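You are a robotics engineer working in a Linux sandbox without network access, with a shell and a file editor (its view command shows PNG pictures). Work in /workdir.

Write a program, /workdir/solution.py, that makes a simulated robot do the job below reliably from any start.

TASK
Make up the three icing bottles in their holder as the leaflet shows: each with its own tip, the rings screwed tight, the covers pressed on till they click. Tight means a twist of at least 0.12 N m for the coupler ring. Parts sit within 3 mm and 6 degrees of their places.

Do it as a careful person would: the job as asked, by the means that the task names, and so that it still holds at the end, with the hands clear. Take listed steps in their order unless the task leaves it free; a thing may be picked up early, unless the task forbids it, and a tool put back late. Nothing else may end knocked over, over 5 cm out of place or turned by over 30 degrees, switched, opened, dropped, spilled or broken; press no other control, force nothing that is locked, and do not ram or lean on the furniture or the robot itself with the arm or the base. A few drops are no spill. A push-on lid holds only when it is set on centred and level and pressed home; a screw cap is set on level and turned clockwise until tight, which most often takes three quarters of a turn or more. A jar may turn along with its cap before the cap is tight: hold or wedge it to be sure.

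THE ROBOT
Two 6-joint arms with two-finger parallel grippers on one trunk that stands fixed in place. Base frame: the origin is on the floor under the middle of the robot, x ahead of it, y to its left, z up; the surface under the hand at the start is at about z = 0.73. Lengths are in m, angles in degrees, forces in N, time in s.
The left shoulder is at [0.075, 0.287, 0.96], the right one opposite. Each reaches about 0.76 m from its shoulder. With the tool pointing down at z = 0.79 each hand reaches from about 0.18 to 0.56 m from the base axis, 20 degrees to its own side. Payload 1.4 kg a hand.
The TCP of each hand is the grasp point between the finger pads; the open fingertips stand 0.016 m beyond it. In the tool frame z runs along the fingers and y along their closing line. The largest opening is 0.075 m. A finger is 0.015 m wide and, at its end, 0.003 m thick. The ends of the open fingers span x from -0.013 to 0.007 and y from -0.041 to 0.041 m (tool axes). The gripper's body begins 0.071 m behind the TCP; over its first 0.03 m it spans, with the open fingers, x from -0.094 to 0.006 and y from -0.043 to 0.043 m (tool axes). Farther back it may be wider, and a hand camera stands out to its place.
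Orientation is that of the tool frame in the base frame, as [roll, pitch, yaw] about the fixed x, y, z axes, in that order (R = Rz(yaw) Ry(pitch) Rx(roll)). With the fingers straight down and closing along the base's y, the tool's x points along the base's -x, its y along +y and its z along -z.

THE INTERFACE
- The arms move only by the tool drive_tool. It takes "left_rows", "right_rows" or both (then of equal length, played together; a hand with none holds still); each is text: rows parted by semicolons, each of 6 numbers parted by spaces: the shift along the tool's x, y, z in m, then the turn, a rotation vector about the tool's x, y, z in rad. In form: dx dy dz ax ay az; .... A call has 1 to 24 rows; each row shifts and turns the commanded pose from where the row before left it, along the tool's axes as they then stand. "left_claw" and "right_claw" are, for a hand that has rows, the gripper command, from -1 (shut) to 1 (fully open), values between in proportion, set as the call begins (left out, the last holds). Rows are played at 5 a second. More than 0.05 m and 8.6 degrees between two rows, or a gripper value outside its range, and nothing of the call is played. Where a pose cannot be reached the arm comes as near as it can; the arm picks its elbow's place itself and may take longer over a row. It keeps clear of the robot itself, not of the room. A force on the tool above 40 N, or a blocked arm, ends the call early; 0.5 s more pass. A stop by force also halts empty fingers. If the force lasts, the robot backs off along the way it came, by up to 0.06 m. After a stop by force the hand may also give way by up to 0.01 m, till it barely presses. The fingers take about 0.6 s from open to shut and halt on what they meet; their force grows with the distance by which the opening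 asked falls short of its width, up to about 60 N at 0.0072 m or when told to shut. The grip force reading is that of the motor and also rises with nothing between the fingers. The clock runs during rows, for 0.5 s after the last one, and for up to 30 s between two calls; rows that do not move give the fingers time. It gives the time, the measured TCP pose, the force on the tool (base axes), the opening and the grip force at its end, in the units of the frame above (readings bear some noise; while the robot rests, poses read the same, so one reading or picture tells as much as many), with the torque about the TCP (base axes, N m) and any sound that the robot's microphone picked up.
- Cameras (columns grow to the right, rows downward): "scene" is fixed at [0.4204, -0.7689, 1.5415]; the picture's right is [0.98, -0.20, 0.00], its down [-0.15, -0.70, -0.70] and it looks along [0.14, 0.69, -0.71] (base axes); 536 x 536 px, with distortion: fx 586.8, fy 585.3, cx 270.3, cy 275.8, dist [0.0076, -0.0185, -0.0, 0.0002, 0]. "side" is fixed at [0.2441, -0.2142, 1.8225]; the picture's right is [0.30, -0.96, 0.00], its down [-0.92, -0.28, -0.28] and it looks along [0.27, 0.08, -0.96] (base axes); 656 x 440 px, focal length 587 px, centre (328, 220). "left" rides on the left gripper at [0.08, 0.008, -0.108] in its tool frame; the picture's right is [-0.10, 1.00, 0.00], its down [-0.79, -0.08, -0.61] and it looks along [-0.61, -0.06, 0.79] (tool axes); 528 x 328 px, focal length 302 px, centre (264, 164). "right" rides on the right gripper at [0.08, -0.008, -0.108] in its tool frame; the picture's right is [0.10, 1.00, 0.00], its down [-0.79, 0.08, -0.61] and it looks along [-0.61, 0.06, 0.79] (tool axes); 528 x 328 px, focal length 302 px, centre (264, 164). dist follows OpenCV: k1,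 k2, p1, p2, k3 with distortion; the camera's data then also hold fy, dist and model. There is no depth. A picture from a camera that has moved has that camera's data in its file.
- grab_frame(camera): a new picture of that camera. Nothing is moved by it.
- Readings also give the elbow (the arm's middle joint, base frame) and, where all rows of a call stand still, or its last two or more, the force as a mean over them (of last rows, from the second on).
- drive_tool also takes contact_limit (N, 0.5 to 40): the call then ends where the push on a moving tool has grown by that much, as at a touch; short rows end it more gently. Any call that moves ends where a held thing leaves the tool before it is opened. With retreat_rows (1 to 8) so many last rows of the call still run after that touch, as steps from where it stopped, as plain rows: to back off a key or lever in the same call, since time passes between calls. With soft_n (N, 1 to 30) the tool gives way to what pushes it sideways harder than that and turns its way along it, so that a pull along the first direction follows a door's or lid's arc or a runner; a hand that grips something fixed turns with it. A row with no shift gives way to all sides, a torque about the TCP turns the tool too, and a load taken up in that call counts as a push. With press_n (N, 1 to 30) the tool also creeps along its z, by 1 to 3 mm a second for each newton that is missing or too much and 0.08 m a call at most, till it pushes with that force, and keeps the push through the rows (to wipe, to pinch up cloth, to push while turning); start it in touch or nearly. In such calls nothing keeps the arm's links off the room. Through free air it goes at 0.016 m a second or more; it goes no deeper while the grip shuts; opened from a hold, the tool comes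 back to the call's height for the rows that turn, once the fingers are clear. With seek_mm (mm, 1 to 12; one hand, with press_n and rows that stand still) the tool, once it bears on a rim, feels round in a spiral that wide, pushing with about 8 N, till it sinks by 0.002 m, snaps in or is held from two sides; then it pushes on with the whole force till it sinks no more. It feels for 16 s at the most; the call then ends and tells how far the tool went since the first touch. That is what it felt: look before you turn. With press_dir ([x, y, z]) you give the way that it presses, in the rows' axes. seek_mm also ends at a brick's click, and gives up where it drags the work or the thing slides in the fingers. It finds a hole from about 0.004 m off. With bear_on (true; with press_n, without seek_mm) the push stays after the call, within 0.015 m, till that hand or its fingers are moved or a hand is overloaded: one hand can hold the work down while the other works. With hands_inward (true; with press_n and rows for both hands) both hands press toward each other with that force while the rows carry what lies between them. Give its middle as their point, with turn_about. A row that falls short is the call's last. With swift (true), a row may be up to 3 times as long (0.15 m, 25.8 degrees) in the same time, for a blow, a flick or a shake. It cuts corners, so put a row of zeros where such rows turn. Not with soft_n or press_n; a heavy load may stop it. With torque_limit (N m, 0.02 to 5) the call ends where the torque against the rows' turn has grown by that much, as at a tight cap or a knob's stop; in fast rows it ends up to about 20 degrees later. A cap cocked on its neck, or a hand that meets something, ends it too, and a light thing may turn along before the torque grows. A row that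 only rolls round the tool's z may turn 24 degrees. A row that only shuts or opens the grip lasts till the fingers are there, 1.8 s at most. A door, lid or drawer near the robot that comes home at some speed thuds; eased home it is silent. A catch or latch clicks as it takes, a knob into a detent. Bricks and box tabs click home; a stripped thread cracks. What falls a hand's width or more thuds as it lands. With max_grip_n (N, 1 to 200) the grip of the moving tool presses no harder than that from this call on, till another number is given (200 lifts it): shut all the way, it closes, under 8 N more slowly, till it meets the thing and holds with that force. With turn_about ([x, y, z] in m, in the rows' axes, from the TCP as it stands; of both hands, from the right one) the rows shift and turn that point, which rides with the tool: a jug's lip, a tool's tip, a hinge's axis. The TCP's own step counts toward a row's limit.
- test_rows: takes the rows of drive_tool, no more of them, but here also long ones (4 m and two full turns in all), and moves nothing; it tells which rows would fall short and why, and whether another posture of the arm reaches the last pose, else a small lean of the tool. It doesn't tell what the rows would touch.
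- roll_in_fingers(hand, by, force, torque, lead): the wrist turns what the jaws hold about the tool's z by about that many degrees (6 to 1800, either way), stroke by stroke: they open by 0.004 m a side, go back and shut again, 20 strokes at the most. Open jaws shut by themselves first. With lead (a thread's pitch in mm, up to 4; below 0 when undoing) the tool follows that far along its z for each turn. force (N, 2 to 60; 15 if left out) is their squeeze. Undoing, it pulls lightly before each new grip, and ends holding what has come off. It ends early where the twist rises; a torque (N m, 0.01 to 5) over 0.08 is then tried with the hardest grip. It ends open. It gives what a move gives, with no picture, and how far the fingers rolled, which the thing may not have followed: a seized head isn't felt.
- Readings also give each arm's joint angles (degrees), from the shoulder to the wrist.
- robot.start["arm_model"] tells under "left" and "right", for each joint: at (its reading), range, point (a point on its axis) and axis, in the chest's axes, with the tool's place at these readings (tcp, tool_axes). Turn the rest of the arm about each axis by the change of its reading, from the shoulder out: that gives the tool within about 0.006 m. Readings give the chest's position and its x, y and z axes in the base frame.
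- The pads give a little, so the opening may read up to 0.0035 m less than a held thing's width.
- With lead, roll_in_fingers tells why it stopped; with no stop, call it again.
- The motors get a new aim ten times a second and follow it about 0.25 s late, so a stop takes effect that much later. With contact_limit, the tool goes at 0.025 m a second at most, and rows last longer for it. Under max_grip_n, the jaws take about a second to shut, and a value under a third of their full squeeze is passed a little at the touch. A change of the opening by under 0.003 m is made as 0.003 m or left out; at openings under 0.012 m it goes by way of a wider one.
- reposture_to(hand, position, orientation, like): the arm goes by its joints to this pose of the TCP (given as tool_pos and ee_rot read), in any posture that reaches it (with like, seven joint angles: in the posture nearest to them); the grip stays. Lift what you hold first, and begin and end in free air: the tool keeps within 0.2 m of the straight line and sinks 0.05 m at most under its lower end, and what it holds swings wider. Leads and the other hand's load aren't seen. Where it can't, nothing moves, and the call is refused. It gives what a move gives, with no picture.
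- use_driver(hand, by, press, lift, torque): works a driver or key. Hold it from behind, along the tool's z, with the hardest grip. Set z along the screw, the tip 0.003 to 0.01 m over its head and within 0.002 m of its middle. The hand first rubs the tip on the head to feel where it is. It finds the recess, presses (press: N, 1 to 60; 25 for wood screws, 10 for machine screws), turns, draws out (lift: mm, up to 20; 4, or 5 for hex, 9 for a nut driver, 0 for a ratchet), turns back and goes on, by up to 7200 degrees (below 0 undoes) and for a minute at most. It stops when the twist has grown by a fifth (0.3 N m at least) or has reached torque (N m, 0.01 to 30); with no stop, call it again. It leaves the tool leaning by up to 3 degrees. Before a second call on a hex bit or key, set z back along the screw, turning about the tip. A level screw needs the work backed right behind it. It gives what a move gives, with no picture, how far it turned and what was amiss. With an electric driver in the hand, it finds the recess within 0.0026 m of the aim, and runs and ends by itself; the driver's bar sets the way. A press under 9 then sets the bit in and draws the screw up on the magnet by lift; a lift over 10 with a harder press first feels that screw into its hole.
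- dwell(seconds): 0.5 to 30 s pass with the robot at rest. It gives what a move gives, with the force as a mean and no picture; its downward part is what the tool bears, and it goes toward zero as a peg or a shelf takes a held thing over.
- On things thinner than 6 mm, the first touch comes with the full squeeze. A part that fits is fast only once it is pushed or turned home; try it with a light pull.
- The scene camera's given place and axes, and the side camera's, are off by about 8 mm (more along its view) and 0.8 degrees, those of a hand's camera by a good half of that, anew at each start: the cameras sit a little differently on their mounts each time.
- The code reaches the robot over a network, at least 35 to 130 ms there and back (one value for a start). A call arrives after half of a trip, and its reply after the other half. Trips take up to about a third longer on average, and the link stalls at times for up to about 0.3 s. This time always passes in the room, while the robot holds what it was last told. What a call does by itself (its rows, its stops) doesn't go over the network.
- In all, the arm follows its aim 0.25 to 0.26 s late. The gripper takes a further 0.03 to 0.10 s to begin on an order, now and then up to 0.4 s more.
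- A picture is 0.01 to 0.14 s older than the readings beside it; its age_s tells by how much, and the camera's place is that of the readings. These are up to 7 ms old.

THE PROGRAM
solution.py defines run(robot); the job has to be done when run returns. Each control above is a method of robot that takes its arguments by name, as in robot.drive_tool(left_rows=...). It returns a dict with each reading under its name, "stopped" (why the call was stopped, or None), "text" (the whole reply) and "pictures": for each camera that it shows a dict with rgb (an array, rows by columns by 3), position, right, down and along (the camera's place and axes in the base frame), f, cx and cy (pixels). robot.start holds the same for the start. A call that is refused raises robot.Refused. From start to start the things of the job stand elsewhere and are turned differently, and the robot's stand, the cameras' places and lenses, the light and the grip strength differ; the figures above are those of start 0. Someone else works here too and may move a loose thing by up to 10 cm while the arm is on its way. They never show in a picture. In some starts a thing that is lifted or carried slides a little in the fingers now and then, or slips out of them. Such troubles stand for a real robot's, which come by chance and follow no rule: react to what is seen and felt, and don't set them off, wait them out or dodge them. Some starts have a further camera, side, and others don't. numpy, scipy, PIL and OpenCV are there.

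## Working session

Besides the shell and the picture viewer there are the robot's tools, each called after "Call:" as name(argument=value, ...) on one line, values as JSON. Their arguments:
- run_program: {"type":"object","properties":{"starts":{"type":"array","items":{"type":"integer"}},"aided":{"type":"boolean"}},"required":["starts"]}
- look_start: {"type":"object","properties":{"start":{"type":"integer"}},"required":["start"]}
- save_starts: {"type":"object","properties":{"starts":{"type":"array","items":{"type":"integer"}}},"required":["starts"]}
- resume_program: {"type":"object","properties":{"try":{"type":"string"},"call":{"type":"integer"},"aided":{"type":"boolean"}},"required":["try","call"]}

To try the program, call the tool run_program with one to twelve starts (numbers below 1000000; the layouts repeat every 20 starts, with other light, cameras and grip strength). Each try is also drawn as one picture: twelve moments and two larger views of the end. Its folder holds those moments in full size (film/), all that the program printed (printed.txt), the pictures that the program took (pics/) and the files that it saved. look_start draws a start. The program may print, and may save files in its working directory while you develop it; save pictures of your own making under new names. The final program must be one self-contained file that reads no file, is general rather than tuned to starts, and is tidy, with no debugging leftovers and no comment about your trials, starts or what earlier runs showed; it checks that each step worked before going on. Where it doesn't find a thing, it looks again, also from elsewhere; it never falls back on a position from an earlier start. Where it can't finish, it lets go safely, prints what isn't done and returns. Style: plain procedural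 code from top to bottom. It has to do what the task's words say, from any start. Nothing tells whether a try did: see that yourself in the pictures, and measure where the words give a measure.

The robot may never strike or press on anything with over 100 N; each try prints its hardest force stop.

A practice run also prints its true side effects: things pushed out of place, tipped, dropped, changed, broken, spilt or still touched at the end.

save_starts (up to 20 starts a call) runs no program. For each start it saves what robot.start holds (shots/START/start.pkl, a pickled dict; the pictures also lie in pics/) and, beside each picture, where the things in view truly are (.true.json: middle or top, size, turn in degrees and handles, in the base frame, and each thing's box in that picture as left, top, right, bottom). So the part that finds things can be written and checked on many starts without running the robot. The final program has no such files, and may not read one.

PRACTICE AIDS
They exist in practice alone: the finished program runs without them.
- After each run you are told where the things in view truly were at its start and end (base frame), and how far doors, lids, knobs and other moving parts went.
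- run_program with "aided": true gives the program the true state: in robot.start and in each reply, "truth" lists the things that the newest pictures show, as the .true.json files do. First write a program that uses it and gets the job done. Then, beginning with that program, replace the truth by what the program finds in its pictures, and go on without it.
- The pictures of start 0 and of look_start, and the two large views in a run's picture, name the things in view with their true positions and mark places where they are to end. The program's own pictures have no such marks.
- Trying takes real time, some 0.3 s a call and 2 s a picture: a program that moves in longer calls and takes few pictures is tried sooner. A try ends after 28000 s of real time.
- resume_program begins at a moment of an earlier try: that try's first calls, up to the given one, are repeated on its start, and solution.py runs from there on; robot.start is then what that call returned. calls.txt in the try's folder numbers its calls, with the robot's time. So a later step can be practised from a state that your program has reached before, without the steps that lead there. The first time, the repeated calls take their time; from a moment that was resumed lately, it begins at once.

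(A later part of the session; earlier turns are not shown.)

```bash
cd /workdir && sed -n 420,460p src/e_work.py; cat src/a_model.py src/b_filter.py
```

```text
        fetch(world, thing)
    if thing["kind"] == "ring":
        screw_down(world, thing)
    if thing["kind"] == "cover" and world["clicks"] == thing["clicks"]:
        press_home(world, thing)
    thing["done"] = True


def fit_all(world, parts):
    """Fit the parts in their order; after a trouble, go on with the first that is not done."""
    for tries_left in range(12, -1, -1):
        try:
            for thing in parts:
                if not thing["done"]:
                    fit_part(world, thing)
            return
        except Trouble:
            if not tries_left:
                raise
            free_hands(world)


def run(robot):
    world = new_world(robot)
    parts = None
    try:
        survey(world)
        parts = list_parts(world)
        fit_all(world, parts)
        park(world)
    except (Trouble, NotFound, robot.Refused) as trouble:
        print("Stopped:", trouble)
        left = [f"{thing['name']} onto the {thing['seat']['parent']['name']}"
                for thing in parts or () if not thing["done"]]
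        print("Not done:", "the whole job" if parts is None else ", ".join(left) or "nothing")
        try:
            free_hands(world)
            park(world)
        except (Trouble, robot.Refused) as trouble:
            print("The hands are not clear:", trouble)
"""Make up three icing bottles in their holder.

The hand cameras match outlines of the known parts to the edges in their pictures. One filter
holds where every part is and how far each arm truly lies from its readings.
"""
import itertools
import re

import cv2
import numpy as np
from scipy.spatial.transform import Rotation

HANDS = ("left", "right")
UP = np.array([0.0, 0.0, 1.0])
TABLE = 0.73

# The leaflet: each bottle's tip, and the bottle's pocket counted leftward from the middle one.
LEAFLET = {"yellow": ("black", -1), "green": ("silver", 0), "pink": ("gold", 1)}

# ---------------------------------------------------------------- shapes (mm)

# Turned parts: (height, half flat side, radius, is a visible line), from the foot up the outside.
PROFILES = {
    "bottle": [(0, 13.5, 0, 0), (0, 13.5, 8.3, 0), (71.7, 13.5, 8.3, 1), (79.8, 13.5, 8.3, 0),
               (86.8, 0, 17, 0), (86.9, 0, 14.3, 0), (99, 0, 14.3, 0), (99, 0, 10, 0),
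               (108.5, 0, 9, 0), (110.5, 0, 7.8, 0), (110.5, 0, 5.7, 1), (100, 0, 5.7, 0)],
    "tip": [(0, 0, 0, 0), (0, 0, 10.8, 1), (0, 0, 14.2, 0), (1.5, 0, 14.1, 0), (1.6, 0, 12.4, 0),
            (10, 0, 11.7, 0), (41.7, 0, 4, 0), (41.7, 0, 3.2, 1), (40, 0, 3.2, 0)],
    "ring": [(0, 0, 12.8, 0), (0, 0, 15.5, 1), (0, 0, 18.7, 0), (13.2, 0, 18.8, 0),
             (16.2, 0, 17.1, 0), (16.2, 0, 12.8, 1), (13, 0, 12.8, 0)],
    "cover": [(0, 0, 0, 0), (0, 0, 8.3, 1), (0, 0, 10.1, 1), (16.3, 0, 9.9, 0),
              (19.8, 0, 7.8, 0), (19.8, 0, 0, 0)],
}
# How far each kind's axis may lean from upright when it has fallen and come to rest (degrees).
RESTS = {"bottle": (0, 90), "tip": (0, 104), "ring": (0, 90, 180), "cover": (0, 90, 180)}
HOLDER = (42, 128, 45)  # half depth, half length, height
POCKET_PITCH, POCKET_HALF, POCKET_FLOOR = 82, 23.3, 9
DOT_RADIUS, DOT_HEIGHT = 10, 23.2
BOARD = (118.8, 368.5, 8)
# A finger's outline in the tool frame: (x, distance out from its pad, z).
FINGER = np.array([(-39, 0, -24.6), (-6.9, 0, 14.4), (5, 0, 16), (5.9, 2.7, 16),
                   (6, 7.6, -11.5), (6.3, 20.5, -42.9)])
RADII = {"holder": 42, "bottle": 22, "tip": 13, "ring": 19, "cover": 10}
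# Balls that hold each kind: (height of the centre, radius).
BALLS = {"holder": (23, 137), "bottle": (55, 63), "tip": (20, 26), "ring": (8, 21),
         "cover": (10, 16), "hand": (-60, 130), "board": (0, 0)}


# ---------------------------------------------------------------- poses

def pose(position=(0, 0, 0), turn=(0, 0, 0)):
    """The 4x4 pose of a position and a rotation vector or matrix."""
    out = np.eye(4)
    out[:3, :3] = turn if np.ndim(turn) == 2 else cv2.Rodrigues(np.array(turn, float))[0]
    out[:3, 3] = position
    return out


def inverse(a):
    return pose(-a[:3, 3] @ a[:3, :3], a[:3, :3].T)


def carry(a, points):
    return np.asarray(points) @ a[:3, :3].T + a[:3, 3]


def nudged(a, twist):
    """Pose a, shifted and turned about its own origin along the base axes."""
    return pose(a[:3, 3] + twist[:3], pose(turn=twist[3:])[:3, :3] @ a[:3, :3])


def gap(a, b):
    """The twist that nudges pose a to pose b."""
    turn = Rotation.from_matrix(b[:3, :3] @ a[:3, :3].T).as_rotvec()
    return np.r_[b[:3, 3] - a[:3, 3], turn]


def raised(a, height):
    return pose(UP * height) @ a


def spun(degrees):
    return pose(turn=UP * np.radians(degrees))


def tool_at(position, yaw, tilt):
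    """A tool that heads along yaw, its fingers tilted forward from straight down (degrees)."""
    down = pose(turn=(0, np.pi - np.radians(tilt), 0))
    return pose(position) @ spun(yaw) @ down


def heading(a):
    return np.degrees(np.arctan2(-a[0, 1], a[1, 1]))


def lean(a):
    return np.degrees(np.arccos(np.clip(a[2, 2], -1, 1)))


def is_lying(a):
    return 45 < lean(a) < 135


def norm(a):
    return np.linalg.norm(a, axis=-1)


# ---------------------------------------------------------------- outlines and solids

def turned_mesh(kind, sides=48):
    angle = (np.arange(sides) + 0.5) * 2 * np.pi / sides
    circle = np.c_[np.cos(angle), np.sin(angle)]
    return np.array([np.c_[flat * np.sign(circle) + radius * circle, np.full(sides, z)]
                     for z, flat, radius, _ in PROFILES[kind]])


MESHES = {kind: turned_mesh(kind) for kind in PROFILES}


def lowest(thing, at):
    """The height of the lowest point of a thing at this pose."""
    return carry(at, MESHES[thing["kind"]] / 1000)[..., 2].min() if thing["kind"] in MESHES else 0


def rectangle(y, half_x, half_y, z):
    return np.array([(sx * half_x, y + sy * half_y, z)
                     for sx, sy in ((-1, -1), (1, -1), (1, 1), (-1, 1))], float)


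def outline(thing, eye):
    """Both ends of the lines that a thing may show to an eye, in its own frame (mm)."""
    kind = thing["kind"]
    if kind in PROFILES:
        here = MESHES[kind]
        beside = np.roll(here, -1, 1)
        normal = np.cross(beside[1:] - here[:-1], here[1:] - beside[:-1])
        middle = (here[1:] + here[:-1] + beside[1:] + beside[:-1]) / 4
        facing = (normal * (eye - middle)).sum(2) > 0
        marked = np.array([row[3] for row in PROFILES[kind][1:-1]], bool)[:, None]
        along = facing != np.roll(facing, 1, 1)
        around = (facing[1:] != facing[:-1]) | (marked & facing[1:])
        return (np.r_[here[:-1][along], here[1:-1][around]],
                np.r_[here[1:][along], beside[1:-1][around]])
    if kind == "hand":
        fingers = [(FINGER + (0, thing["width"] * 500, 0)) * (1, sign, 1) for sign in (-1, 1)]
        return np.vstack([f[:-1] for f in fingers]), np.vstack([f[1:] for f in fingers])
    if kind == "board":
        start = rectangle(0, *BOARD)
        end = np.roll(start, -1, 0)
        middle = (start + end)[:, :2] / 2
        near = (middle * (eye[:2] - middle)).sum(1) > 0
        drop = np.outer(near, UP * BOARD[2])
        return start - drop, end - drop
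    loops = [rectangle(0, *HOLDER[:2], 0), rectangle(0, *HOLDER)]
    angle = np.arange(24) * np.pi / 12
    for y in (-POCKET_PITCH, 0, POCKET_PITCH):
        loops.append(rectangle(y, POCKET_HALF, POCKET_HALF, HOLDER[2]))
        loops.append(np.c_[np.full(24, -HOLDER[0] - 0.3), y + DOT_RADIUS * np.cos(angle),
                           DOT_HEIGHT + DOT_RADIUS * np.sin(angle)])
    return (np.vstack(loops + loops[:1]),
            np.vstack([np.roll(loop, -1, 0) for loop in loops] + loops[1:2]))


def least(*values):
    return np.min(np.broadcast_arrays(*values), axis=0)


def depth_inside(thing, points):
    """About how deep points of a thing's own frame lie in it; negative outside (mm)."""
    kind = thing["kind"]
    x, y, z = np.abs(points[..., 0]), np.abs(points[..., 1]), points[..., 2]
    if kind == "hand":
        x, out = points[..., 0], y - thing["width"] * 500
        thick = np.interp(z, (-60, -43, -11.5, 16), (27, 22, 8, 3))
        finger = least(out, thick - out, 6.5 - x, 16.5 - z, z + 75, (x + 20 - 0.85 * z) * 0.76,
                       x + 90)
        rack = least(8 - x, x + 94, np.maximum(45, thing["width"] * 500 + 27) - y, -52 - z, z + 101)
        wrist = least(40 - np.hypot(x + 45, y), -100 - z, z + 250)
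        stalk = least(7 - np.hypot(y, z + 108), x, 80 - x)
        camera = 24 - np.sqrt((x - 86) ** 2 + y ** 2 + (z + 116) ** 2)
        return np.max([finger, rack, wrist, stalk, camera], axis=0)
    if kind == "board":
        return least(BOARD[0] - x, BOARD[1] - y, BOARD[2] - z)
    if kind == "holder":
        pocket = np.maximum(x, np.minimum(y, np.abs(y - POCKET_PITCH))) - POCKET_HALF
        return least(HOLDER[0] - x, HOLDER[1] - y, z, HOLDER[2] - z,
                     np.maximum(pocket, POCKET_FLOOR - z))
    rows = np.array(PROFILES[kind], float)
    flank = rows[1:np.argmax(rows[:, 0]) + 1]
    heights = flank[:, 0] + np.arange(len(flank)) * 1e-3
    flat, radius = np.interp(z, heights, flank[:, 1]), np.interp(z, heights, flank[:, 2])
    wall = radius - np.hypot(np.maximum(x - flat, 0), np.maximum(y - flat, 0))
    hole = np.hypot(x, y) - rows[-1, 2] if kind == "ring" else np.inf
    return least(wall, z, heights[-1] - z, hole)


# ---------------------------------------------------------------- the arms

JOINTS = [0, 1, 3, 4, 5, 6]  # the third entry of the readings is no joint


def arm_chain(hand, angles):
    """The tool pose at these joint angles, and its twist for a radian of each joint."""
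    moved, points, axes = hand["chest"], [], []
    for point, axis, change in zip(hand["points"], hand["axes"], np.radians(angles - hand["zero"])):
        points.append(carry(moved, point))
        axes.append(moved[:3, :3] @ axis)
        turn = pose(turn=axis * change)
        turn[:3, 3] = point - turn[:3, :3] @ point
        moved = moved @ turn
    tool = moved @ hand["tool"]
    return tool, np.r_[np.cross(axes, tool[:3, 3] - np.array(points)).T, np.array(axes).T]


def solve_arm(hand, goal, angles=None, bend=25):
    """Joint angles that put the tool at the goal with the elbow bent at least so far, or None."""
    angles = hand["zero"] if angles is None else angles
    low, high = hand["limits"].T.copy()
    low[2] = bend
    for _ in range(20):
        tool, jacobian = arm_chain(hand, angles)
        miss = gap(tool, goal)
        if norm(miss[:3]) < 3e-4 and norm(miss[3:]) < 2e-3:
            return angles
        step = np.linalg.solve(jacobian.T @ jacobian + 1e-5 * np.eye(6), jacobian.T @ miss)
        step *= min(1, 0.4 / np.abs(step).max())
        angles = np.clip(angles + np.degrees(step), low, high)
    return None


def error_terms(hand, angles):
    """How the unknowns of an arm twist its tool: joint zeros, wrist, stand and passing play."""
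    tool, jacobian = arm_chain(hand, angles)
    return np.hstack([jacobian, np.kron(np.eye(2), tool[:3, :3]), np.eye(6), np.eye(6)])


# ---------------------------------------------------------------- the filter

def spread(shift, turn):
    """Variances of a pose from its spread in mm and in degrees, each one value or three."""
    return np.r_[np.ones(3) * shift / 1000, np.ones(3) * np.radians(turn)] ** 2


PLAY = spread(0.9, 0.25)
ARM_DOUBT = np.r_[np.radians([0.6, 0.7, 0.7, 1.3, 1.3, 1.3]) ** 2,
                  spread(3, (1.2, 1.2, 2.5)), spread(4, 0.5), PLAY]


def add_frame(world, variances, **frame):
    """Enter a hand, camera or thing, with its unknowns, in the filter."""
    size = len(world["doubt"])
    frame["slots"] = np.arange(size, size + len(variances))
    world["doubt"] = np.pad(world["doubt"], (0, len(variances)))
    world["doubt"][frame["slots"], frame["slots"]] = variances
    world["frames"].append(frame)
    return frame


def attach(world, thing, parent, link, variances):
    """Say anew where a thing is on its parent (None for the base), and how surely."""
    thing.update(parent=parent, link=link, known=True)
    world["doubt"][thing["slots"]] = world["doubt"][:, thing["slots"]] = 0
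    loosen(world, thing, variances)


def loosen(world, thing, variances):
    """Add to the doubt about a thing's pose, along the base axes."""
    axes = np.kron(np.eye(2), where(thing)[:3, :3])
    world["doubt"][np.ix_(thing["slots"], thing["slots"])] += axes.T * variances @ axes


def where(frame):
    """The best guess of a frame's true pose."""
    if frame["kind"] == "hand":
        return nudged(frame["read"], frame["terms"] @ frame["errors"])
    return frame["link"] if frame["parent"] is None else where(frame["parent"]) @ frame["link"]


def sensitivity(world, frame):
    """The twist of a frame about the base origin for a unit of each unknown."""
    out = np.zeros((6, len(world["doubt"])))
    while frame is not None:
        at = where(frame)
        is_hand = frame["kind"] == "hand"
        own = frame["terms"] if is_hand else np.kron(np.eye(2), at[:3, :3])
        out[:, frame["slots"]] = np.r_[own[:3] + np.cross(at[:3, 3], own[3:].T).T, own[3:]]
        frame = None if is_hand else frame["parent"]
    return out


def correct(world, change):
    for frame in world["frames"]:
        step = change[frame["slots"]]
        if frame["kind"] == "hand":
            frame["errors"] = frame["errors"] + step
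        else:
            frame["link"] = frame["link"] @ pose(step[:3], step[3:])


def snapshot(world):
    return [dict(frame) for frame in world["frames"]], world["doubt"].copy()


def restore(world, saved):
    for frame, old in zip(world["frames"], saved[0]):
        frame.update(old)
    world["doubt"] = saved[1].copy()


def known_things(world):
    return [frame for frame in world["frames"] if frame.get("known")]


def standing_things(world):
    return [thing for thing in known_things(world)
            if thing["parent"] is None or thing["parent"]["kind"] != "hand"]


# ---------------------------------------------------------------- pictures

CHANNELS = np.float32([[0.33, 0.33, 0.33], [1, -1, 0], [0.5, 0.5, -1]]).T


def camera_pose(picture):
    axes = np.array([picture["right"], picture["down"], picture["along"]]).T
    return pose(picture["position"], Rotation.from_matrix(axes).as_matrix())


def make_view(picture, camera):
    smooth = cv2.GaussianBlur(picture["rgb"].astype(np.float32), (0, 0), 0.6)
    return {"camera": camera, "image": smooth, "focal": picture["f"],
            "centre": np.array([picture["cx"], picture["cy"]]) - 0.5}


def project(view, eye, points):
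    local = carry(inverse(eye), points)
    return local[..., :2] / np.maximum(local[..., 2:], 1e-3) * view["focal"] + view["centre"]


def in_picture(view, pixels):
    size = view["image"].shape[1::-1]
    return ((pixels > 2) & (pixels < np.subtract(size, 3))).all(-1)


def covered_by(thing, at, eye, points, margin):
    """Which points a thing at this pose covers, seen from the eye, by more than a margin (mm)."""
    length = norm(eye[:3, 3] - points)
    ray = (eye[:3, 3] - points) / length[:, None]
    height, radius = np.array(BALLS[thing["kind"]]) / 1000
    offset = carry(at, UP * height) - points
    nearest = (offset * ray).sum(1)
    half = np.sqrt(np.maximum(radius ** 2 - norm(offset) ** 2 + nearest ** 2, 0))
    first, last = np.maximum(nearest - half, 0.001), np.minimum(nearest + half, length - 0.04)
    covered = first < last
    if covered.any():
        steps = np.linspace(0, 1, min(60, int(radius / 0.0012))) ** 1.5
        along = first[covered, None] + (last - first)[covered, None] * steps
        inside = carry(inverse(at), points[covered, None] + along[..., None] * ray[covered, None])
        covered[covered.copy()] = depth_inside(thing, inside * 1000).max(1) > margin
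    return covered


def hidden(world, eye, points, own=None):
    """Which points are covered, seen from the eye, by the known things or by a hand."""
    covered = np.zeros(len(points), bool)
    for thing in known_things(world) + [world[name] for name in HANDS]:
        if thing is not own or thing["kind"] != "hand":
            margin = 0.15 if thing is own else -0.8 if thing["kind"] == "hand" else 0
            rest = ~covered
            covered[rest] = covered_by(thing, where(thing), eye, points[rest], margin)
    return covered


def outline_points(view, eye, thing, at, spacing=2.5):
    """Points and directions along a thing's outline, about evenly spaced in the picture."""
    start, end = (carry(at, ends / 1000)
                  for ends in outline(thing, carry(inverse(at), eye[:3, 3]) * 1000))
    length = norm(project(view, eye, start) - project(view, eye, end))
    length = np.minimum(length, norm(end - start) * (400 if thing["kind"] == "board" else 5000))
    total = np.r_[0, np.cumsum(length)]
    marks = np.arange(spacing / 2, total[-1], spacing)
    line = np.searchsorted(total, marks) - 1
    runs = (end - start)[line]
    points = start[line] + runs * ((marks - total[line]) / length[line])[:, None]
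    return points, runs / norm(runs)[:, None]


def visible_outline(world, view, thing):
    """The part of a thing's outline that the picture should show, in the thing's own frame."""
    eye, at = where(view["camera"]), where(thing)
    points, runs = outline_points(view, eye, thing, at)
    keep = in_picture(view, project(view, eye, points)) & (carry(inverse(eye), points)[:, 2] > 0.04)
    keep[keep] = ~hidden(world, eye, points[keep], thing)
    return carry(inverse(at), points[keep]), runs[keep] @ at[:3, :3]


def pixels_and_normals(view, eye, points, runs):
    pixels = project(view, eye, points)
    along = project(view, eye, points + runs * 1e-4) - pixels
    along /= norm(along)[..., None] + 1e-12
    return pixels, along[..., ::-1] * (-1, 1)


def faintest_edge(thing):
    """The contrast at which an edge of this thing half counts: silver mirrors what is around it."""
    return 0.03 if thing["name"] == "silver tip" else 0.06


def nearest_edges(view, pixels, normals, reach, faintest):
    """For each pixel, how far along its normal the likeliest edge lies, and how clear it is."""
    far = np.ceil(2.5 * reach) + 1
    steps = np.arange(-far, far + 0.1, 0.5)
    colours = 0
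    for aside in (-1, 0, 1):
        spots = pixels + aside * normals[:, ::-1] * (1, -1)
        spots = (spots[:, None] + steps[:, None] * normals[:, None]).astype(np.float32)
        colours = colours + cv2.remap(view["image"], spots, None, cv2.INTER_LINEAR,
                                      borderMode=cv2.BORDER_REPLICATE) / 3
    slope = norm((colours[:, 2:] - colours[:, :-2]) @ CHANNELS)
    contrast = (slope / (colours[:, 1:-1].mean(2) + 25))[:, 1:-1] ** 2
    before, here, after = slope[:, :-2], slope[:, 1:-1], slope[:, 2:]
    clear = contrast / (contrast + faintest ** 2) * ((here >= after) & (here > before))
    offset = steps[2:-2] + 0.25 * np.clip(
        (before - after) / np.minimum(before - 2 * here + after, -1e-6), -1, 1)
    best = np.arange(len(pixels)), (clear * np.exp(-0.5 * (offset / reach) ** 2)).argmax(1)
    return offset[best], clear[best]


def outline_slack(eye, points, pixels):
    """How far, as a twist, an outline may mislead: blur makes a thing seem nearer or farther."""
    middle = points.mean(0)
    about = np.eye(6)
    about[:3, 3:] = np.cross(np.eye(3), middle)
    size = norm(pixels - pixels.mean(0)).mean()
    ray = np.r_[middle - eye[:3, 3], 0, 0, 0] * (0.006 + 0.45 / size)
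    turn = 0.15 + 20 / size
    return about @ np.diag(spread(0.15, turn)) @ about.T + np.outer(ray, ray)


def measure(world, view, thing, fit, first_reach):
    """Find the edges near a thing's outline, and how they depend on the filter's unknowns."""
    eye, at = where(view["camera"]), where(thing)
    points, runs = carry(at, fit["shown"][0]), fit["shown"][1] @ at[:3, :3].T
    points = points + fit["off"][:3] + np.cross(fit["off"][3:], points)
    pixels, normals = pixels_and_normals(view, eye, points, runs)
    local = carry(inverse(eye), points)
    pull = normals * view["focal"] / local[:, 2:]
    pull = np.c_[pull, -(pull * local[:, :2]).sum(1) / local[:, 2]] @ eye[:3, :3].T
    rows = np.c_[pull, np.cross(points, pull)]
    twist = sensitivity(world, thing) - sensitivity(world, view["camera"])
    slack = outline_slack(eye, points, pixels) * (thing["kind"] != "hand")
    unsure = np.sqrt(((rows @ (twist @ world["doubt"] @ twist.T + slack)) * rows).sum(1).mean())
    reach = max(1, 0.7 * fit["reach"]) if "reach" in fit else np.clip(unsure, 1.5, first_reach)
    offset, clear = nearest_edges(view, pixels, normals, reach, faintest_edge(thing))
    fit.update(rows=rows, twist=twist, slack=slack, reach=reach, clear=clear,
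               offset=offset + rows @ fit["off"], share=np.mean(clear * np.exp(-0.5 * offset ** 2)))


def match(world, view, things, reach=7, guess=0):
    """Update the filter so that these things' outlines lie on the picture's edges.

    Gives for each thing that is in sight the share of its outline that does, and its length.
    """
    prior, total = world["doubt"], np.zeros(len(world["doubt"])) + guess
    correct(world, total)
    fits = {thing["name"]: {"off": np.zeros(6)} for thing in things}
    for turn in range(7):
        seen = {}
        for thing in things:
            fit = fits[thing["name"]]
            if turn % 3 == 0:
                fit["shown"] = visible_outline(world, view, thing)
            if len(fit["shown"][0]) >= 8:
                measure(world, view, thing, fit, reach)
                seen[thing["name"]] = fit
        step = np.zeros_like(total)
        for _ in range(3):
            weight, push = np.zeros_like(prior), np.zeros_like(total)
            for fit in seen.values():
                rows, twist, noise = fit["rows"], fit["twist"], fit["reach"]
                miss = (fit["offset"] - rows @ (twist @ step + fit["off"])) / noise
                weighted = rows.T * fit["clear"] / (1 + 2 * miss ** 2) ** 2 / (1.2 * noise) ** 2
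                weighted = np.linalg.solve(np.eye(6) + weighted @ rows @ fit["slack"], weighted)
                fit["weighted"] = weighted
                weight += twist.T @ (weighted @ rows) @ twist
                push += twist.T @ (weighted @ fit["offset"])
            gain = np.linalg.solve(np.eye(len(prior)) + prior @ weight, prior)
            step = gain @ (push + weight @ total) - total
            for fit in seen.values():
                left = fit["offset"] - fit["rows"] @ (fit["twist"] @ step)
                fit["off"] = fit["slack"] @ (fit["weighted"] @ left)
        correct(world, step)
        total += step
    world["doubt"] = (gain + gain.T) / 2
    return {name: (fit["share"], len(fit["offset"])) for name, fit in seen.items()}


def overall(fits, things=None):
    """The share of all the outlines, or of these things' outlines, that lies on edges."""
    names = fits if things is None else [thing["name"] for thing in things]
    chosen = [fits[name] for name in names if name in fits]
    return sum(share * size for share, size in chosen) / (sum(size for _, size in chosen) + 1e-9)


def edge_map(view, blur, faintest=0.06):
    """How strongly each pixel's edge runs, by doubled direction."""
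    across, down = (cv2.Sobel(view["image"], cv2.CV_32F, *axis) / 8 @ CHANNELS
                    for axis in ((1, 0), (0, 1)))
    xx, yy, xy = (across ** 2).sum(2), (down ** 2).sum(2), (across * down).sum(2)
    scale = xx + yy + (0.8 * faintest * (view["image"].mean(2) + 25)) ** 2
    return cv2.GaussianBlur(np.dstack([xx - yy, 2 * xy]) / scale[..., None], (0, 0), blur)


def read_map(image, pixels):
    column = np.clip(np.rint(pixels[..., 0]), 0, image.shape[1] - 1).astype(int)
    row = np.clip(np.rint(pixels[..., 1]), 0, image.shape[0] - 1).astype(int)
    return image[row, column]


def edge_scores(view, edges, eye, points, runs, shifts):
    """How well an outline meets the edges for each of many shifts in space."""
    normals = pixels_and_normals(view, eye, points, runs)[1]
    doubled = np.c_[normals[:, 0] ** 2 - normals[:, 1] ** 2, 2 * normals.prod(1)]
    pixels = project(view, eye, points + shifts.reshape(len(shifts), -1, 3))
    return ((read_map(edges, pixels) * doubled).sum(2) * in_picture(view, pixels)).mean(1)


def grid(*ranges):
    return np.array(list(itertools.product(*ranges)), float)


def rough_guess(world, view, things):
    """A change of the unknowns that brings these things, moving as one, near their edges."""
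    eye = where(view["camera"])
    shown = [(where(thing), *visible_outline(world, view, thing)) for thing in things]
    points = np.vstack([carry(at, local) for at, local, _ in shown])
    runs = np.vstack([along @ at[:3, :3].T for at, _, along in shown])
    if len(points) < 8:
        return 0
    some = slice(None, None, len(points) // 250 + 1)
    points, runs = points[some], runs[some]
    twist = sensitivity(world, things[0]) - sensitivity(world, view["camera"])
    doubt = twist @ world["doubt"] @ twist.T + 1e-12 * np.eye(6)
    chance, middle, spreads = np.random.default_rng(0), np.zeros(6), doubt * 2
    for blur in (5, 4, 3, 2, 1.5):
        tried = chance.multivariate_normal(middle, spreads, 1000, check_valid="ignore")
        shifts = tried[:, None, :3] + np.cross(tried[:, None, 3:], points)
        edges = edge_map(view, blur, faintest_edge(things[0]))
        scores = edge_scores(view, edges, eye, points, runs, shifts)
        best = tried[np.argsort(scores)[-25:]]
        middle, spreads = best.mean(0), np.cov(best.T) + 0.1 * spreads
    return world["doubt"] @ twist.T @ np.linalg.solve(doubt, middle)
```

```bash
cd /workdir && cat src/c_move.py src/d_look.py
```

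```text
# ---------------------------------------------------------------- readings and moves

class Trouble(Exception):
    """A step that went wrong, and may be tried again."""


class NotFound(Exception):
    """A thing that no lookout shows."""


def new_world(robot):
    """The filter with both hands and their cameras, as the robot starts."""
    start = robot.start
    world = {"robot": robot, "frames": [], "doubt": np.zeros((0, 0)), "clicks": 0}
    for name in HANDS:
        model = start["arm_model"][name]
        axes = np.array(model["axis"], float)[JOINTS]
        limits = np.array(model["range"], float)[JOINTS] + (6, -6)
        tool = Rotation.from_matrix(np.transpose(model["tool_axes"])).as_matrix()
        hand = world[name] = add_frame(
            world, ARM_DOUBT, kind="hand", name=name, errors=np.zeros(24),
            held=None, grip=0, slipped=False,
            chest=pose(start["chest position"], np.transpose(start["chest axes"])),
            points=np.array(model["point"])[JOINTS], axes=axes / norm(axes)[:, None],
            zero=np.array(model["at"])[JOINTS], limits=limits, tool=pose(model["tcp"], tool),
            read=read_pose(start, name), aim=read_pose(start, name))
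        hand["mount"] = inverse(hand["read"]) @ camera_pose(start["pictures"][name])
        hand["camera"] = add_frame(world, spread((3, 3, 5), 0.35), kind="camera", name=name,
                                   parent=hand, link=hand["mount"], colours={})
    names = ["holder", "board"]
    names += [f"{kind} {number}" for kind in ("ring", "cover") for number in "123"]
    for colour, (finish, _) in LEAFLET.items():
        names += [colour + " bottle", finish + " tip"]
    for name in names:
        kind = next(word for word in name.split() if word in BALLS)
        world[name] = add_frame(world, np.zeros(6), kind=kind, name=name, known=False, parent=None,
                                link=pose((0.5, 0, TABLE)), rests=[0], done=False)
    take_readings(world, start)
    return world


def read_pose(reply, name):
    turn = Rotation.from_euler("xyz", reply[name + "_ee_rot"], degrees=True)
    return pose(reply[name + "_tool_pos"], turn.as_matrix())


def take_readings(world, reply):
    """Note a reply's readings; the play that was seen in an arm fades as it moves on."""
    for name in HANDS:
        hand, read = world[name], read_pose(reply, name)
        moved = gap(hand["read"], read)
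        keep = np.exp(-norm(moved[:3]) / 0.1 - norm(moved[3:]) / 0.5)
        slots = hand["slots"][-6:]
        world["doubt"][slots] *= keep
        world["doubt"][:, slots] *= keep
        world["doubt"][slots, slots] += (1 - keep ** 2) * PLAY
        angles = np.array(reply[name + "_joint angles"])[JOINTS]
        hand.update(read=read, angles=angles, terms=error_terms(hand, angles),
                    errors=hand["errors"] * np.r_[np.ones(18), np.full(6, keep)],
                    width=reply[name + "_width"], torque=reply[name + "_moment"][2])
    world["clicks"] += len(re.findall("heard:.*(?:snap|click)", reply.get("text", "")))


def snap(world, hand):
    """A new picture from a hand's camera."""
    picture = world["robot"].grab_frame(camera=hand["name"])["pictures"][hand["name"]]
    hand["read"] = camera_pose(picture) @ inverse(hand["mount"])
    return make_view(picture, hand["camera"])


def between(a, b, step=0.03, turn=6):
    """Poses from just after a up to b, no more than a step (m) and a turn (degrees) apart."""
    twist = gap(a, b)
    count = int(max(norm(twist[:3]) / step, np.degrees(norm(twist[3:])) / turn)) + 1
    return [nudged(a, twist * (k + 1) / count) for k in range(count)]


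def play(world, hand, aims, **options):
    """Lead a hand's command through these poses; gives the last reply."""
    name = hand["name"]
    for first in range(0, len(aims), 24):
        rows = []
        for aim in aims[first:first + 24]:
            row = np.round(gap(hand["aim"], aim).reshape(2, 3) @ hand["aim"][:3, :3], 4)
            rows.append(" ".join(f"{value:.4f}" for value in row.ravel()))
            hand["aim"] = hand["aim"] @ pose(*row)
        reply = world["robot"].drive_tool(**{name + "_rows": "; ".join(rows)}, **options)
        take_readings(world, reply)
        reply["short"] = bool(reply["stopped"]) or "out of reach" in reply["text"]
        if reply["short"]:
            hand["aim"] = hand["read"] if reply["stopped"] else aim_for(hand, where(hand))
        lost = "left the tool" in reply["text"] or hand["width"] < hand["grip"] - 0.006
        if hand["held"] and lost:
            hand["slipped"] = True
            raise Trouble("the " + hand["held"]["name"] + " slipped out")
        if reply["short"]:
            take_readings(world, world["robot"].dwell(seconds=0.5))
            break
    return reply


STIFFNESS = np.array([80, 80, 80, 10, 10, 10])  # N m for a radian of each joint
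BOTTLE_WEIGHT = 2


def aim_for(hand, goal, push=0):
    """The command at which the soft arm truly holds the tool at the goal, pushing down (N)."""
    angles = solve_arm(hand, goal, hand["angles"])
    angles = hand["angles"] if angles is None else angles
    tool, jacobian = arm_chain(hand, angles)
    weight = BOTTLE_WEIGHT if hand["held"] and hand["held"]["kind"] == "bottle" else 0
    bent = arm_chain(hand, angles + np.degrees(jacobian[2] * (weight - push) / STIFFNESS))[0]
    return nudged(nudged(goal, -error_terms(hand, angles) @ hand["errors"]), gap(tool, bent))


def recall_aim(hand):
    """A free arm rests near its command: mend the note of it where a stop has put that off."""
    rest = aim_for(hand, where(hand))
    lag = gap(rest, hand["aim"])
    excess = max(norm(lag[:3]) / 0.016, np.degrees(norm(lag[3:])) / 2.2)
    if excess > 1:
        hand["aim"] = nudged(rest, 0.3 * lag / excess)


def move(world, hand, goals, step=0.03, turn=6, push=0, **options):
    """Go in straight lines through these true poses, and come to rest."""
    aims = [hand["aim"]]
    for goal in goals:
        aim = aim_for(hand, goal, push)
        if norm(gap(aims[-1], aim)) > 1e-4:
            aims += between(aims[-1], aim, step, turn)
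    return play(world, hand, aims[1:] + aims[-1:] * 3, **options)


def settle(world, hand, goal, level, height):
    """Make up for the joints' friction till the tool truly stands at the goal."""
    for tries in range(16):
        miss = gap(where(hand), goal)
        worst = max(norm(miss[:2]) / level, abs(miss[2]) / height, np.degrees(norm(miss[3:])) / 0.8)
        if worst < max(1, tries / 8):
            return
        play(world, hand, between(hand["aim"], nudged(hand["aim"], 0.7 * miss), 0.005))
    raise Trouble("the " + hand["name"] + " hand does not get to its place")


def bearing(hand):
    """How far the command lies below where the tool would float (m)."""
    return aim_for(hand, where(hand))[2, 3] - hand["aim"][2, 3]


def lower(world, hand, goal):
    """Go straight down in short steps till at the goal or held up."""
    for _ in range(60):
        miss = gap(where(hand), goal)
        if miss[2] > -0.0008 or bearing(hand) > 0.016:
            break
        nudge = 0.6 * miss
        nudge[2] = np.clip(nudge[2], -0.003, -0.001)
        play(world, hand, between(hand["aim"], nudged(hand["aim"], nudge), 0.002))


def set_jaws(world, hand, opening, force=200):
    """Open or shut the jaws to this opening (m), squeezing with this force (N) at the most."""
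    claw = float(np.clip(opening / 0.0375 - 1, -1, 1))
    return play(world, hand, [hand["aim"]], max_grip_n=force, **{hand["name"] + "_claw": claw})


# ---------------------------------------------------------------- finding things

# Colours against the board's, in logarithms: brightness, red over green, and both over blue.
COLOURS = {"pink bottle": (0, 0.52, 0.15), "green bottle": (-0.1, -0.23, 0.63),
           "yellow bottle": (0.05, 0.19, 1.04), "black tip": (-1.5, 0, -0.03),
           "silver tip": (-0.05, 0.08, 0.12), "gold tip": (-0.4, 0.24, 0.85),
           "ring": (0.3, 0.05, 0.07), "cover": (-0.25, -0.5, -0.64)}
# Where each kind shows its colour: lowest and highest point, and radius (mm).
FACES = {"bottle": (20, 60, 22), "tip": (8, 26, 9), "ring": (6, 14, 18), "cover": (6, 16, 10)}
# How bright the middle of an upright thing's top looks, at the least and at the most.
TOPS = {"silver tip": (-9, -0.5), "ring": (-9, 0.2), "cover": (-0.3, 9)}
# How each kind is sought: the side of a tile and the step in it (m), the blur (px), and its yaws.
SWEEPS = {"board": (0.24, 0.008, 2, range(-30, 31, 2)),
          "holder": (0.12, 0.008, 3, range(-50, 51, 10)),
          "bottle": (0.06, 0.003, 2, range(-45, 45, 15)), "tip": (0.04, 0.0016, 1, [0]),
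          "ring": (0.04, 0.002, 1.2, [0]), "cover": (0.04, 0.002, 1.2, [0])}


def surface(world, points):
    """The height of the board, or of the table beside it, under these points."""
    board = world["board"]
    local = np.abs(carry(inverse(where(board)), points)[..., :2]) * 1000
    return TABLE + BOARD[2] / 1000 * ((local < BOARD[:2]).all(-1) | (not board["known"]))


def note_backgrounds(world, view):
    """Keep the colours that the board and the table before it have to this camera."""
    eye = where(view["camera"])
    for name, depths in (("board", range(-100, 101, 20)), ("table", range(-220, -139, 10))):
        spots = grid(depths, range(-350, 351, 20), [BOARD[2]]) / 1000
        points = carry(where(world["board"]), spots)
        pixels = project(view, eye, points)
        pixels = pixels[in_picture(view, pixels) & ~hidden(world, eye, points)]
        if world["board"]["known"] and len(pixels) > 20:
            view["camera"]["colours"][name] = np.median(read_map(view["image"], pixels), 0)


def log_colour(colour, white):
    return np.log((colour + 4) / (white + 4)) @ CHANNELS


def colour_scores(world, view, thing, at, shifts):
    """How well the picture has a thing's colours where it would be, for each of many shifts."""
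    kind = thing["kind"]
    if kind not in FACES:
        return np.ones(len(shifts))
    eye, name = where(view["camera"]), thing["name"] if thing["name"] in COLOURS else kind
    low, high, radius = FACES[kind]
    height, angle = grid(np.linspace(low, high, 3), (-0.4, 0, 0.4)).T
    angle = angle + np.arctan2(*carry(inverse(at), eye[:3, 3])[1::-1])
    face = np.c_[radius * np.cos(angle), radius * np.sin(angle), height]
    points = carry(at, np.r_[face, [UP * PROFILES[kind][-2][0]]] / 1000)
    seen = read_map(view["image"], project(view, eye, points + shifts[:, None]))
    backgrounds = view["camera"]["colours"]
    casts = np.outer((0, 0.8) if is_lying(at) else (0,), (1, 0, 0))  # a flank turned up is lit
    if kind == "tip" and lean(at) < 45 and surface(world, at[:3, 3] + shifts).min() == TABLE:
        table = backgrounds.get("table", backgrounds["board"])  # metal mirrors what it stands on
        casts = np.outer((0, 0.5, 1), log_colour(table, backgrounds["board"]))
    colours = log_colour(seen, backgrounds["board"]) - casts[:, None, None]
    miss = norm((colours[:, :, :-1] - COLOURS[name]) / (0.5, 0.15, 0.25))
    darkest, brightest = TOPS[name] if name in TOPS and lean(at) < 45 else (-9, 9)
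    top = colours[:, :, -1, 0]
    return (np.exp(-0.5 * miss ** 2).mean(2) * (darkest < top) * (top < brightest)).max(0)


def likely_places(world, view, thing, reach, rest):
    """Poses within reach of a thing's last place at which the picture may show it, best first."""
    tile, step, blur, yaws = SWEEPS[thing["kind"]]
    yaws = range(0, 360, 15) if rest % 180 else yaws
    tipped = pose(turn=(0, np.radians(rest), 0))
    tipped = raised(tipped, -lowest(thing, tipped))
    eye, edges = where(view["camera"]), edge_map(view, blur, faintest_edge(thing))
    steps, count = np.arange(-tile / 2, tile / 2, step), np.ceil(reach / tile - 0.5)
    shifts, tiles = grid(steps, steps, [0]), np.arange(-count, count + 1) * tile
    places = []
    for x, y in grid(tiles, tiles) + where(thing)[:2, 3]:
        spots = shifts + (x, y, TABLE)
        if not 0.25 < x < 0.75 or not in_picture(view, project(view, eye, spots)).any():
            continue
        if thing["kind"] != "board":
            shifts[:, 2] = surface(world, spots) - TABLE
        for yaw in yaws:
            at = pose((x, y, TABLE)) @ spun(yaw) @ tipped
            colour = colour_scores(world, view, thing, at, shifts)
            if colour.max() > 0.4:
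                points, runs = outline_points(view, eye, thing, at, 1.5 * blur + 1)
                keep = ~covered_by(thing, at, eye, points, 0.15)
                scores = edge_scores(view, edges, eye, points[keep], runs[keep], shifts) * colour
                places.append((scores.max(), pose(shifts[scores.argmax()]) @ at))
    return [at for _, at in sorted(places, key=lambda place: -place[0])]


def room_for(world, thing, at):
    """How far a thing that stood at this pose would stay from the others (m)."""
    gaps = [-depth_inside(other, carry(inverse(where(other)) @ at, UP * 0.008) * 1000)
            for other in standing_things(world)
            if other["parent"] is None and other is not thing and other["kind"] != "board"]
    return (min(gaps, default=1000) - RADII[thing["kind"]]) / 1000


def find(world, view, thing, reach, beat=0):
    """Seek a standing thing in a picture; it is entered if it fits well, and better than beat."""
    eye, last, first = where(view["camera"]), where(thing), snapshot(world)
    middle = UP * BALLS[thing["kind"]][0] / 1000
    thing["known"] = False
    places = []
    for rest in thing["rests"]:
        places += itertools.islice((
            at for at in likely_places(world, view, thing, reach, rest)
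            if thing["kind"] == "board" or room_for(world, thing, at) > -0.004
            and not hidden(world, eye, carry(at, [middle])).any()), 4)
    best, found, chosen = max(0.5, beat), {}, first
    for at in places:
        _, _, blur, yaws = SWEEPS[thing["kind"]]
        turn = 10 if len(yaws) > 1 or is_lying(at) else 0
        attach(world, thing, None, at, spread((40, 40, 0.1), (0.05, 0.05, turn)))
        fits = match(world, view, [thing], 2.5 * blur)
        share, size = fits.get(thing["name"], (0, 0))
        share *= min(1, 1.6 * colour_scores(world, view, thing, where(thing), np.zeros((1, 3)))[0])
        if thing["kind"] != "board":
            strayed = surface(world, at[:3, 3]) == TABLE and norm(gap(last, at)[:2]) > 0.04
            share -= 0.12 * strayed + 0.08 * is_lying(at)
            share *= size > 0.5 * len(outline_points(view, eye, thing, at)[0])
        if share > best:
            best, found, chosen = share, fits, snapshot(world)
        restore(world, first)
    restore(world, chosen)
    return found


# ---------------------------------------------------------------- looking

def calibrate_camera(world, hand):
    """Find how a camera sits on its mount from the fingers in its picture."""
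    view = snap(world, hand)
    camera = hand["camera"]
    eye = where(camera)
    points, runs = outline_points(view, eye, hand, where(hand), 5)
    shifts = grid(range(-12, 13), range(-12, 13), range(-16, 17, 2)) / 1000
    scores = edge_scores(view, edge_map(view, 1.5), eye, points, runs, -shifts @ eye[:3, :3].T)
    camera["link"] = camera["link"] @ pose(shifts[scores.argmax()])
    return overall(match(world, view, [hand]))


def loosen_grip(world, thing, shift, turn):
    """Allow that a held thing has slid (mm) and swung (degrees) between the pads."""
    back, lever = thing["link"][:3, :3].T, np.cross(np.eye(3), -thing["link"][:3, 3])
    mapping = np.block([[back, back @ lever], [0 * back, back]])
    variances = spread((shift, 0.1 * shift, shift), (0.3 * turn, turn, 0.3 * turn))
    world["doubt"][np.ix_(thing["slots"], thing["slots"])] += mapping * variances @ mapping.T


def refit(world, view, things, fits, first):
    """Fit these things anew from a rough guess; go back to the first fit unless that is better."""
    again = match(world, view, things, 3, rough_guess(world, view, things))
    if overall(again) > max(0.45, overall(fits, things) + 0.06):
        fits.update(again)
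    else:
        restore(world, first)


def look(world, hand):
    """Take a picture and fit all that is known to it, following what has slid or been moved.

    Gives the picture, and how well each thing in sight fits it.
    """
    view = snap(world, hand)
    held = [world[name]["held"] for name in HANDS if world[name]["held"]]
    for thing in held:
        loosen_grip(world, thing, 0.4, 0.7)
    before = snapshot(world)
    fits = match(world, view, known_things(world))
    if fits and overall(fits, standing_things(world)) < 0.65:
        first = snapshot(world)
        restore(world, before)
        slots = hand["slots"][-6:]
        world["doubt"][slots, slots] += 16 * PLAY
        refit(world, view, standing_things(world), fits, first)
    for thing in held:
        if fits.get(thing["name"], (1,))[0] < 0.65:
            first = snapshot(world)
            loosen_grip(world, thing, 4, 8)
            refit(world, view, [thing], fits, first)
    note_backgrounds(world, view)
    for thing in standing_things(world):
        share, size = fits.get(thing["name"], (1, 0))
        if share < 0.52 and size > 15 and thing["parent"] is None and thing["kind"] != "board":
            fits.update(find(world, view, thing, 0.13, share + 0.15))
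    return view, fits
```

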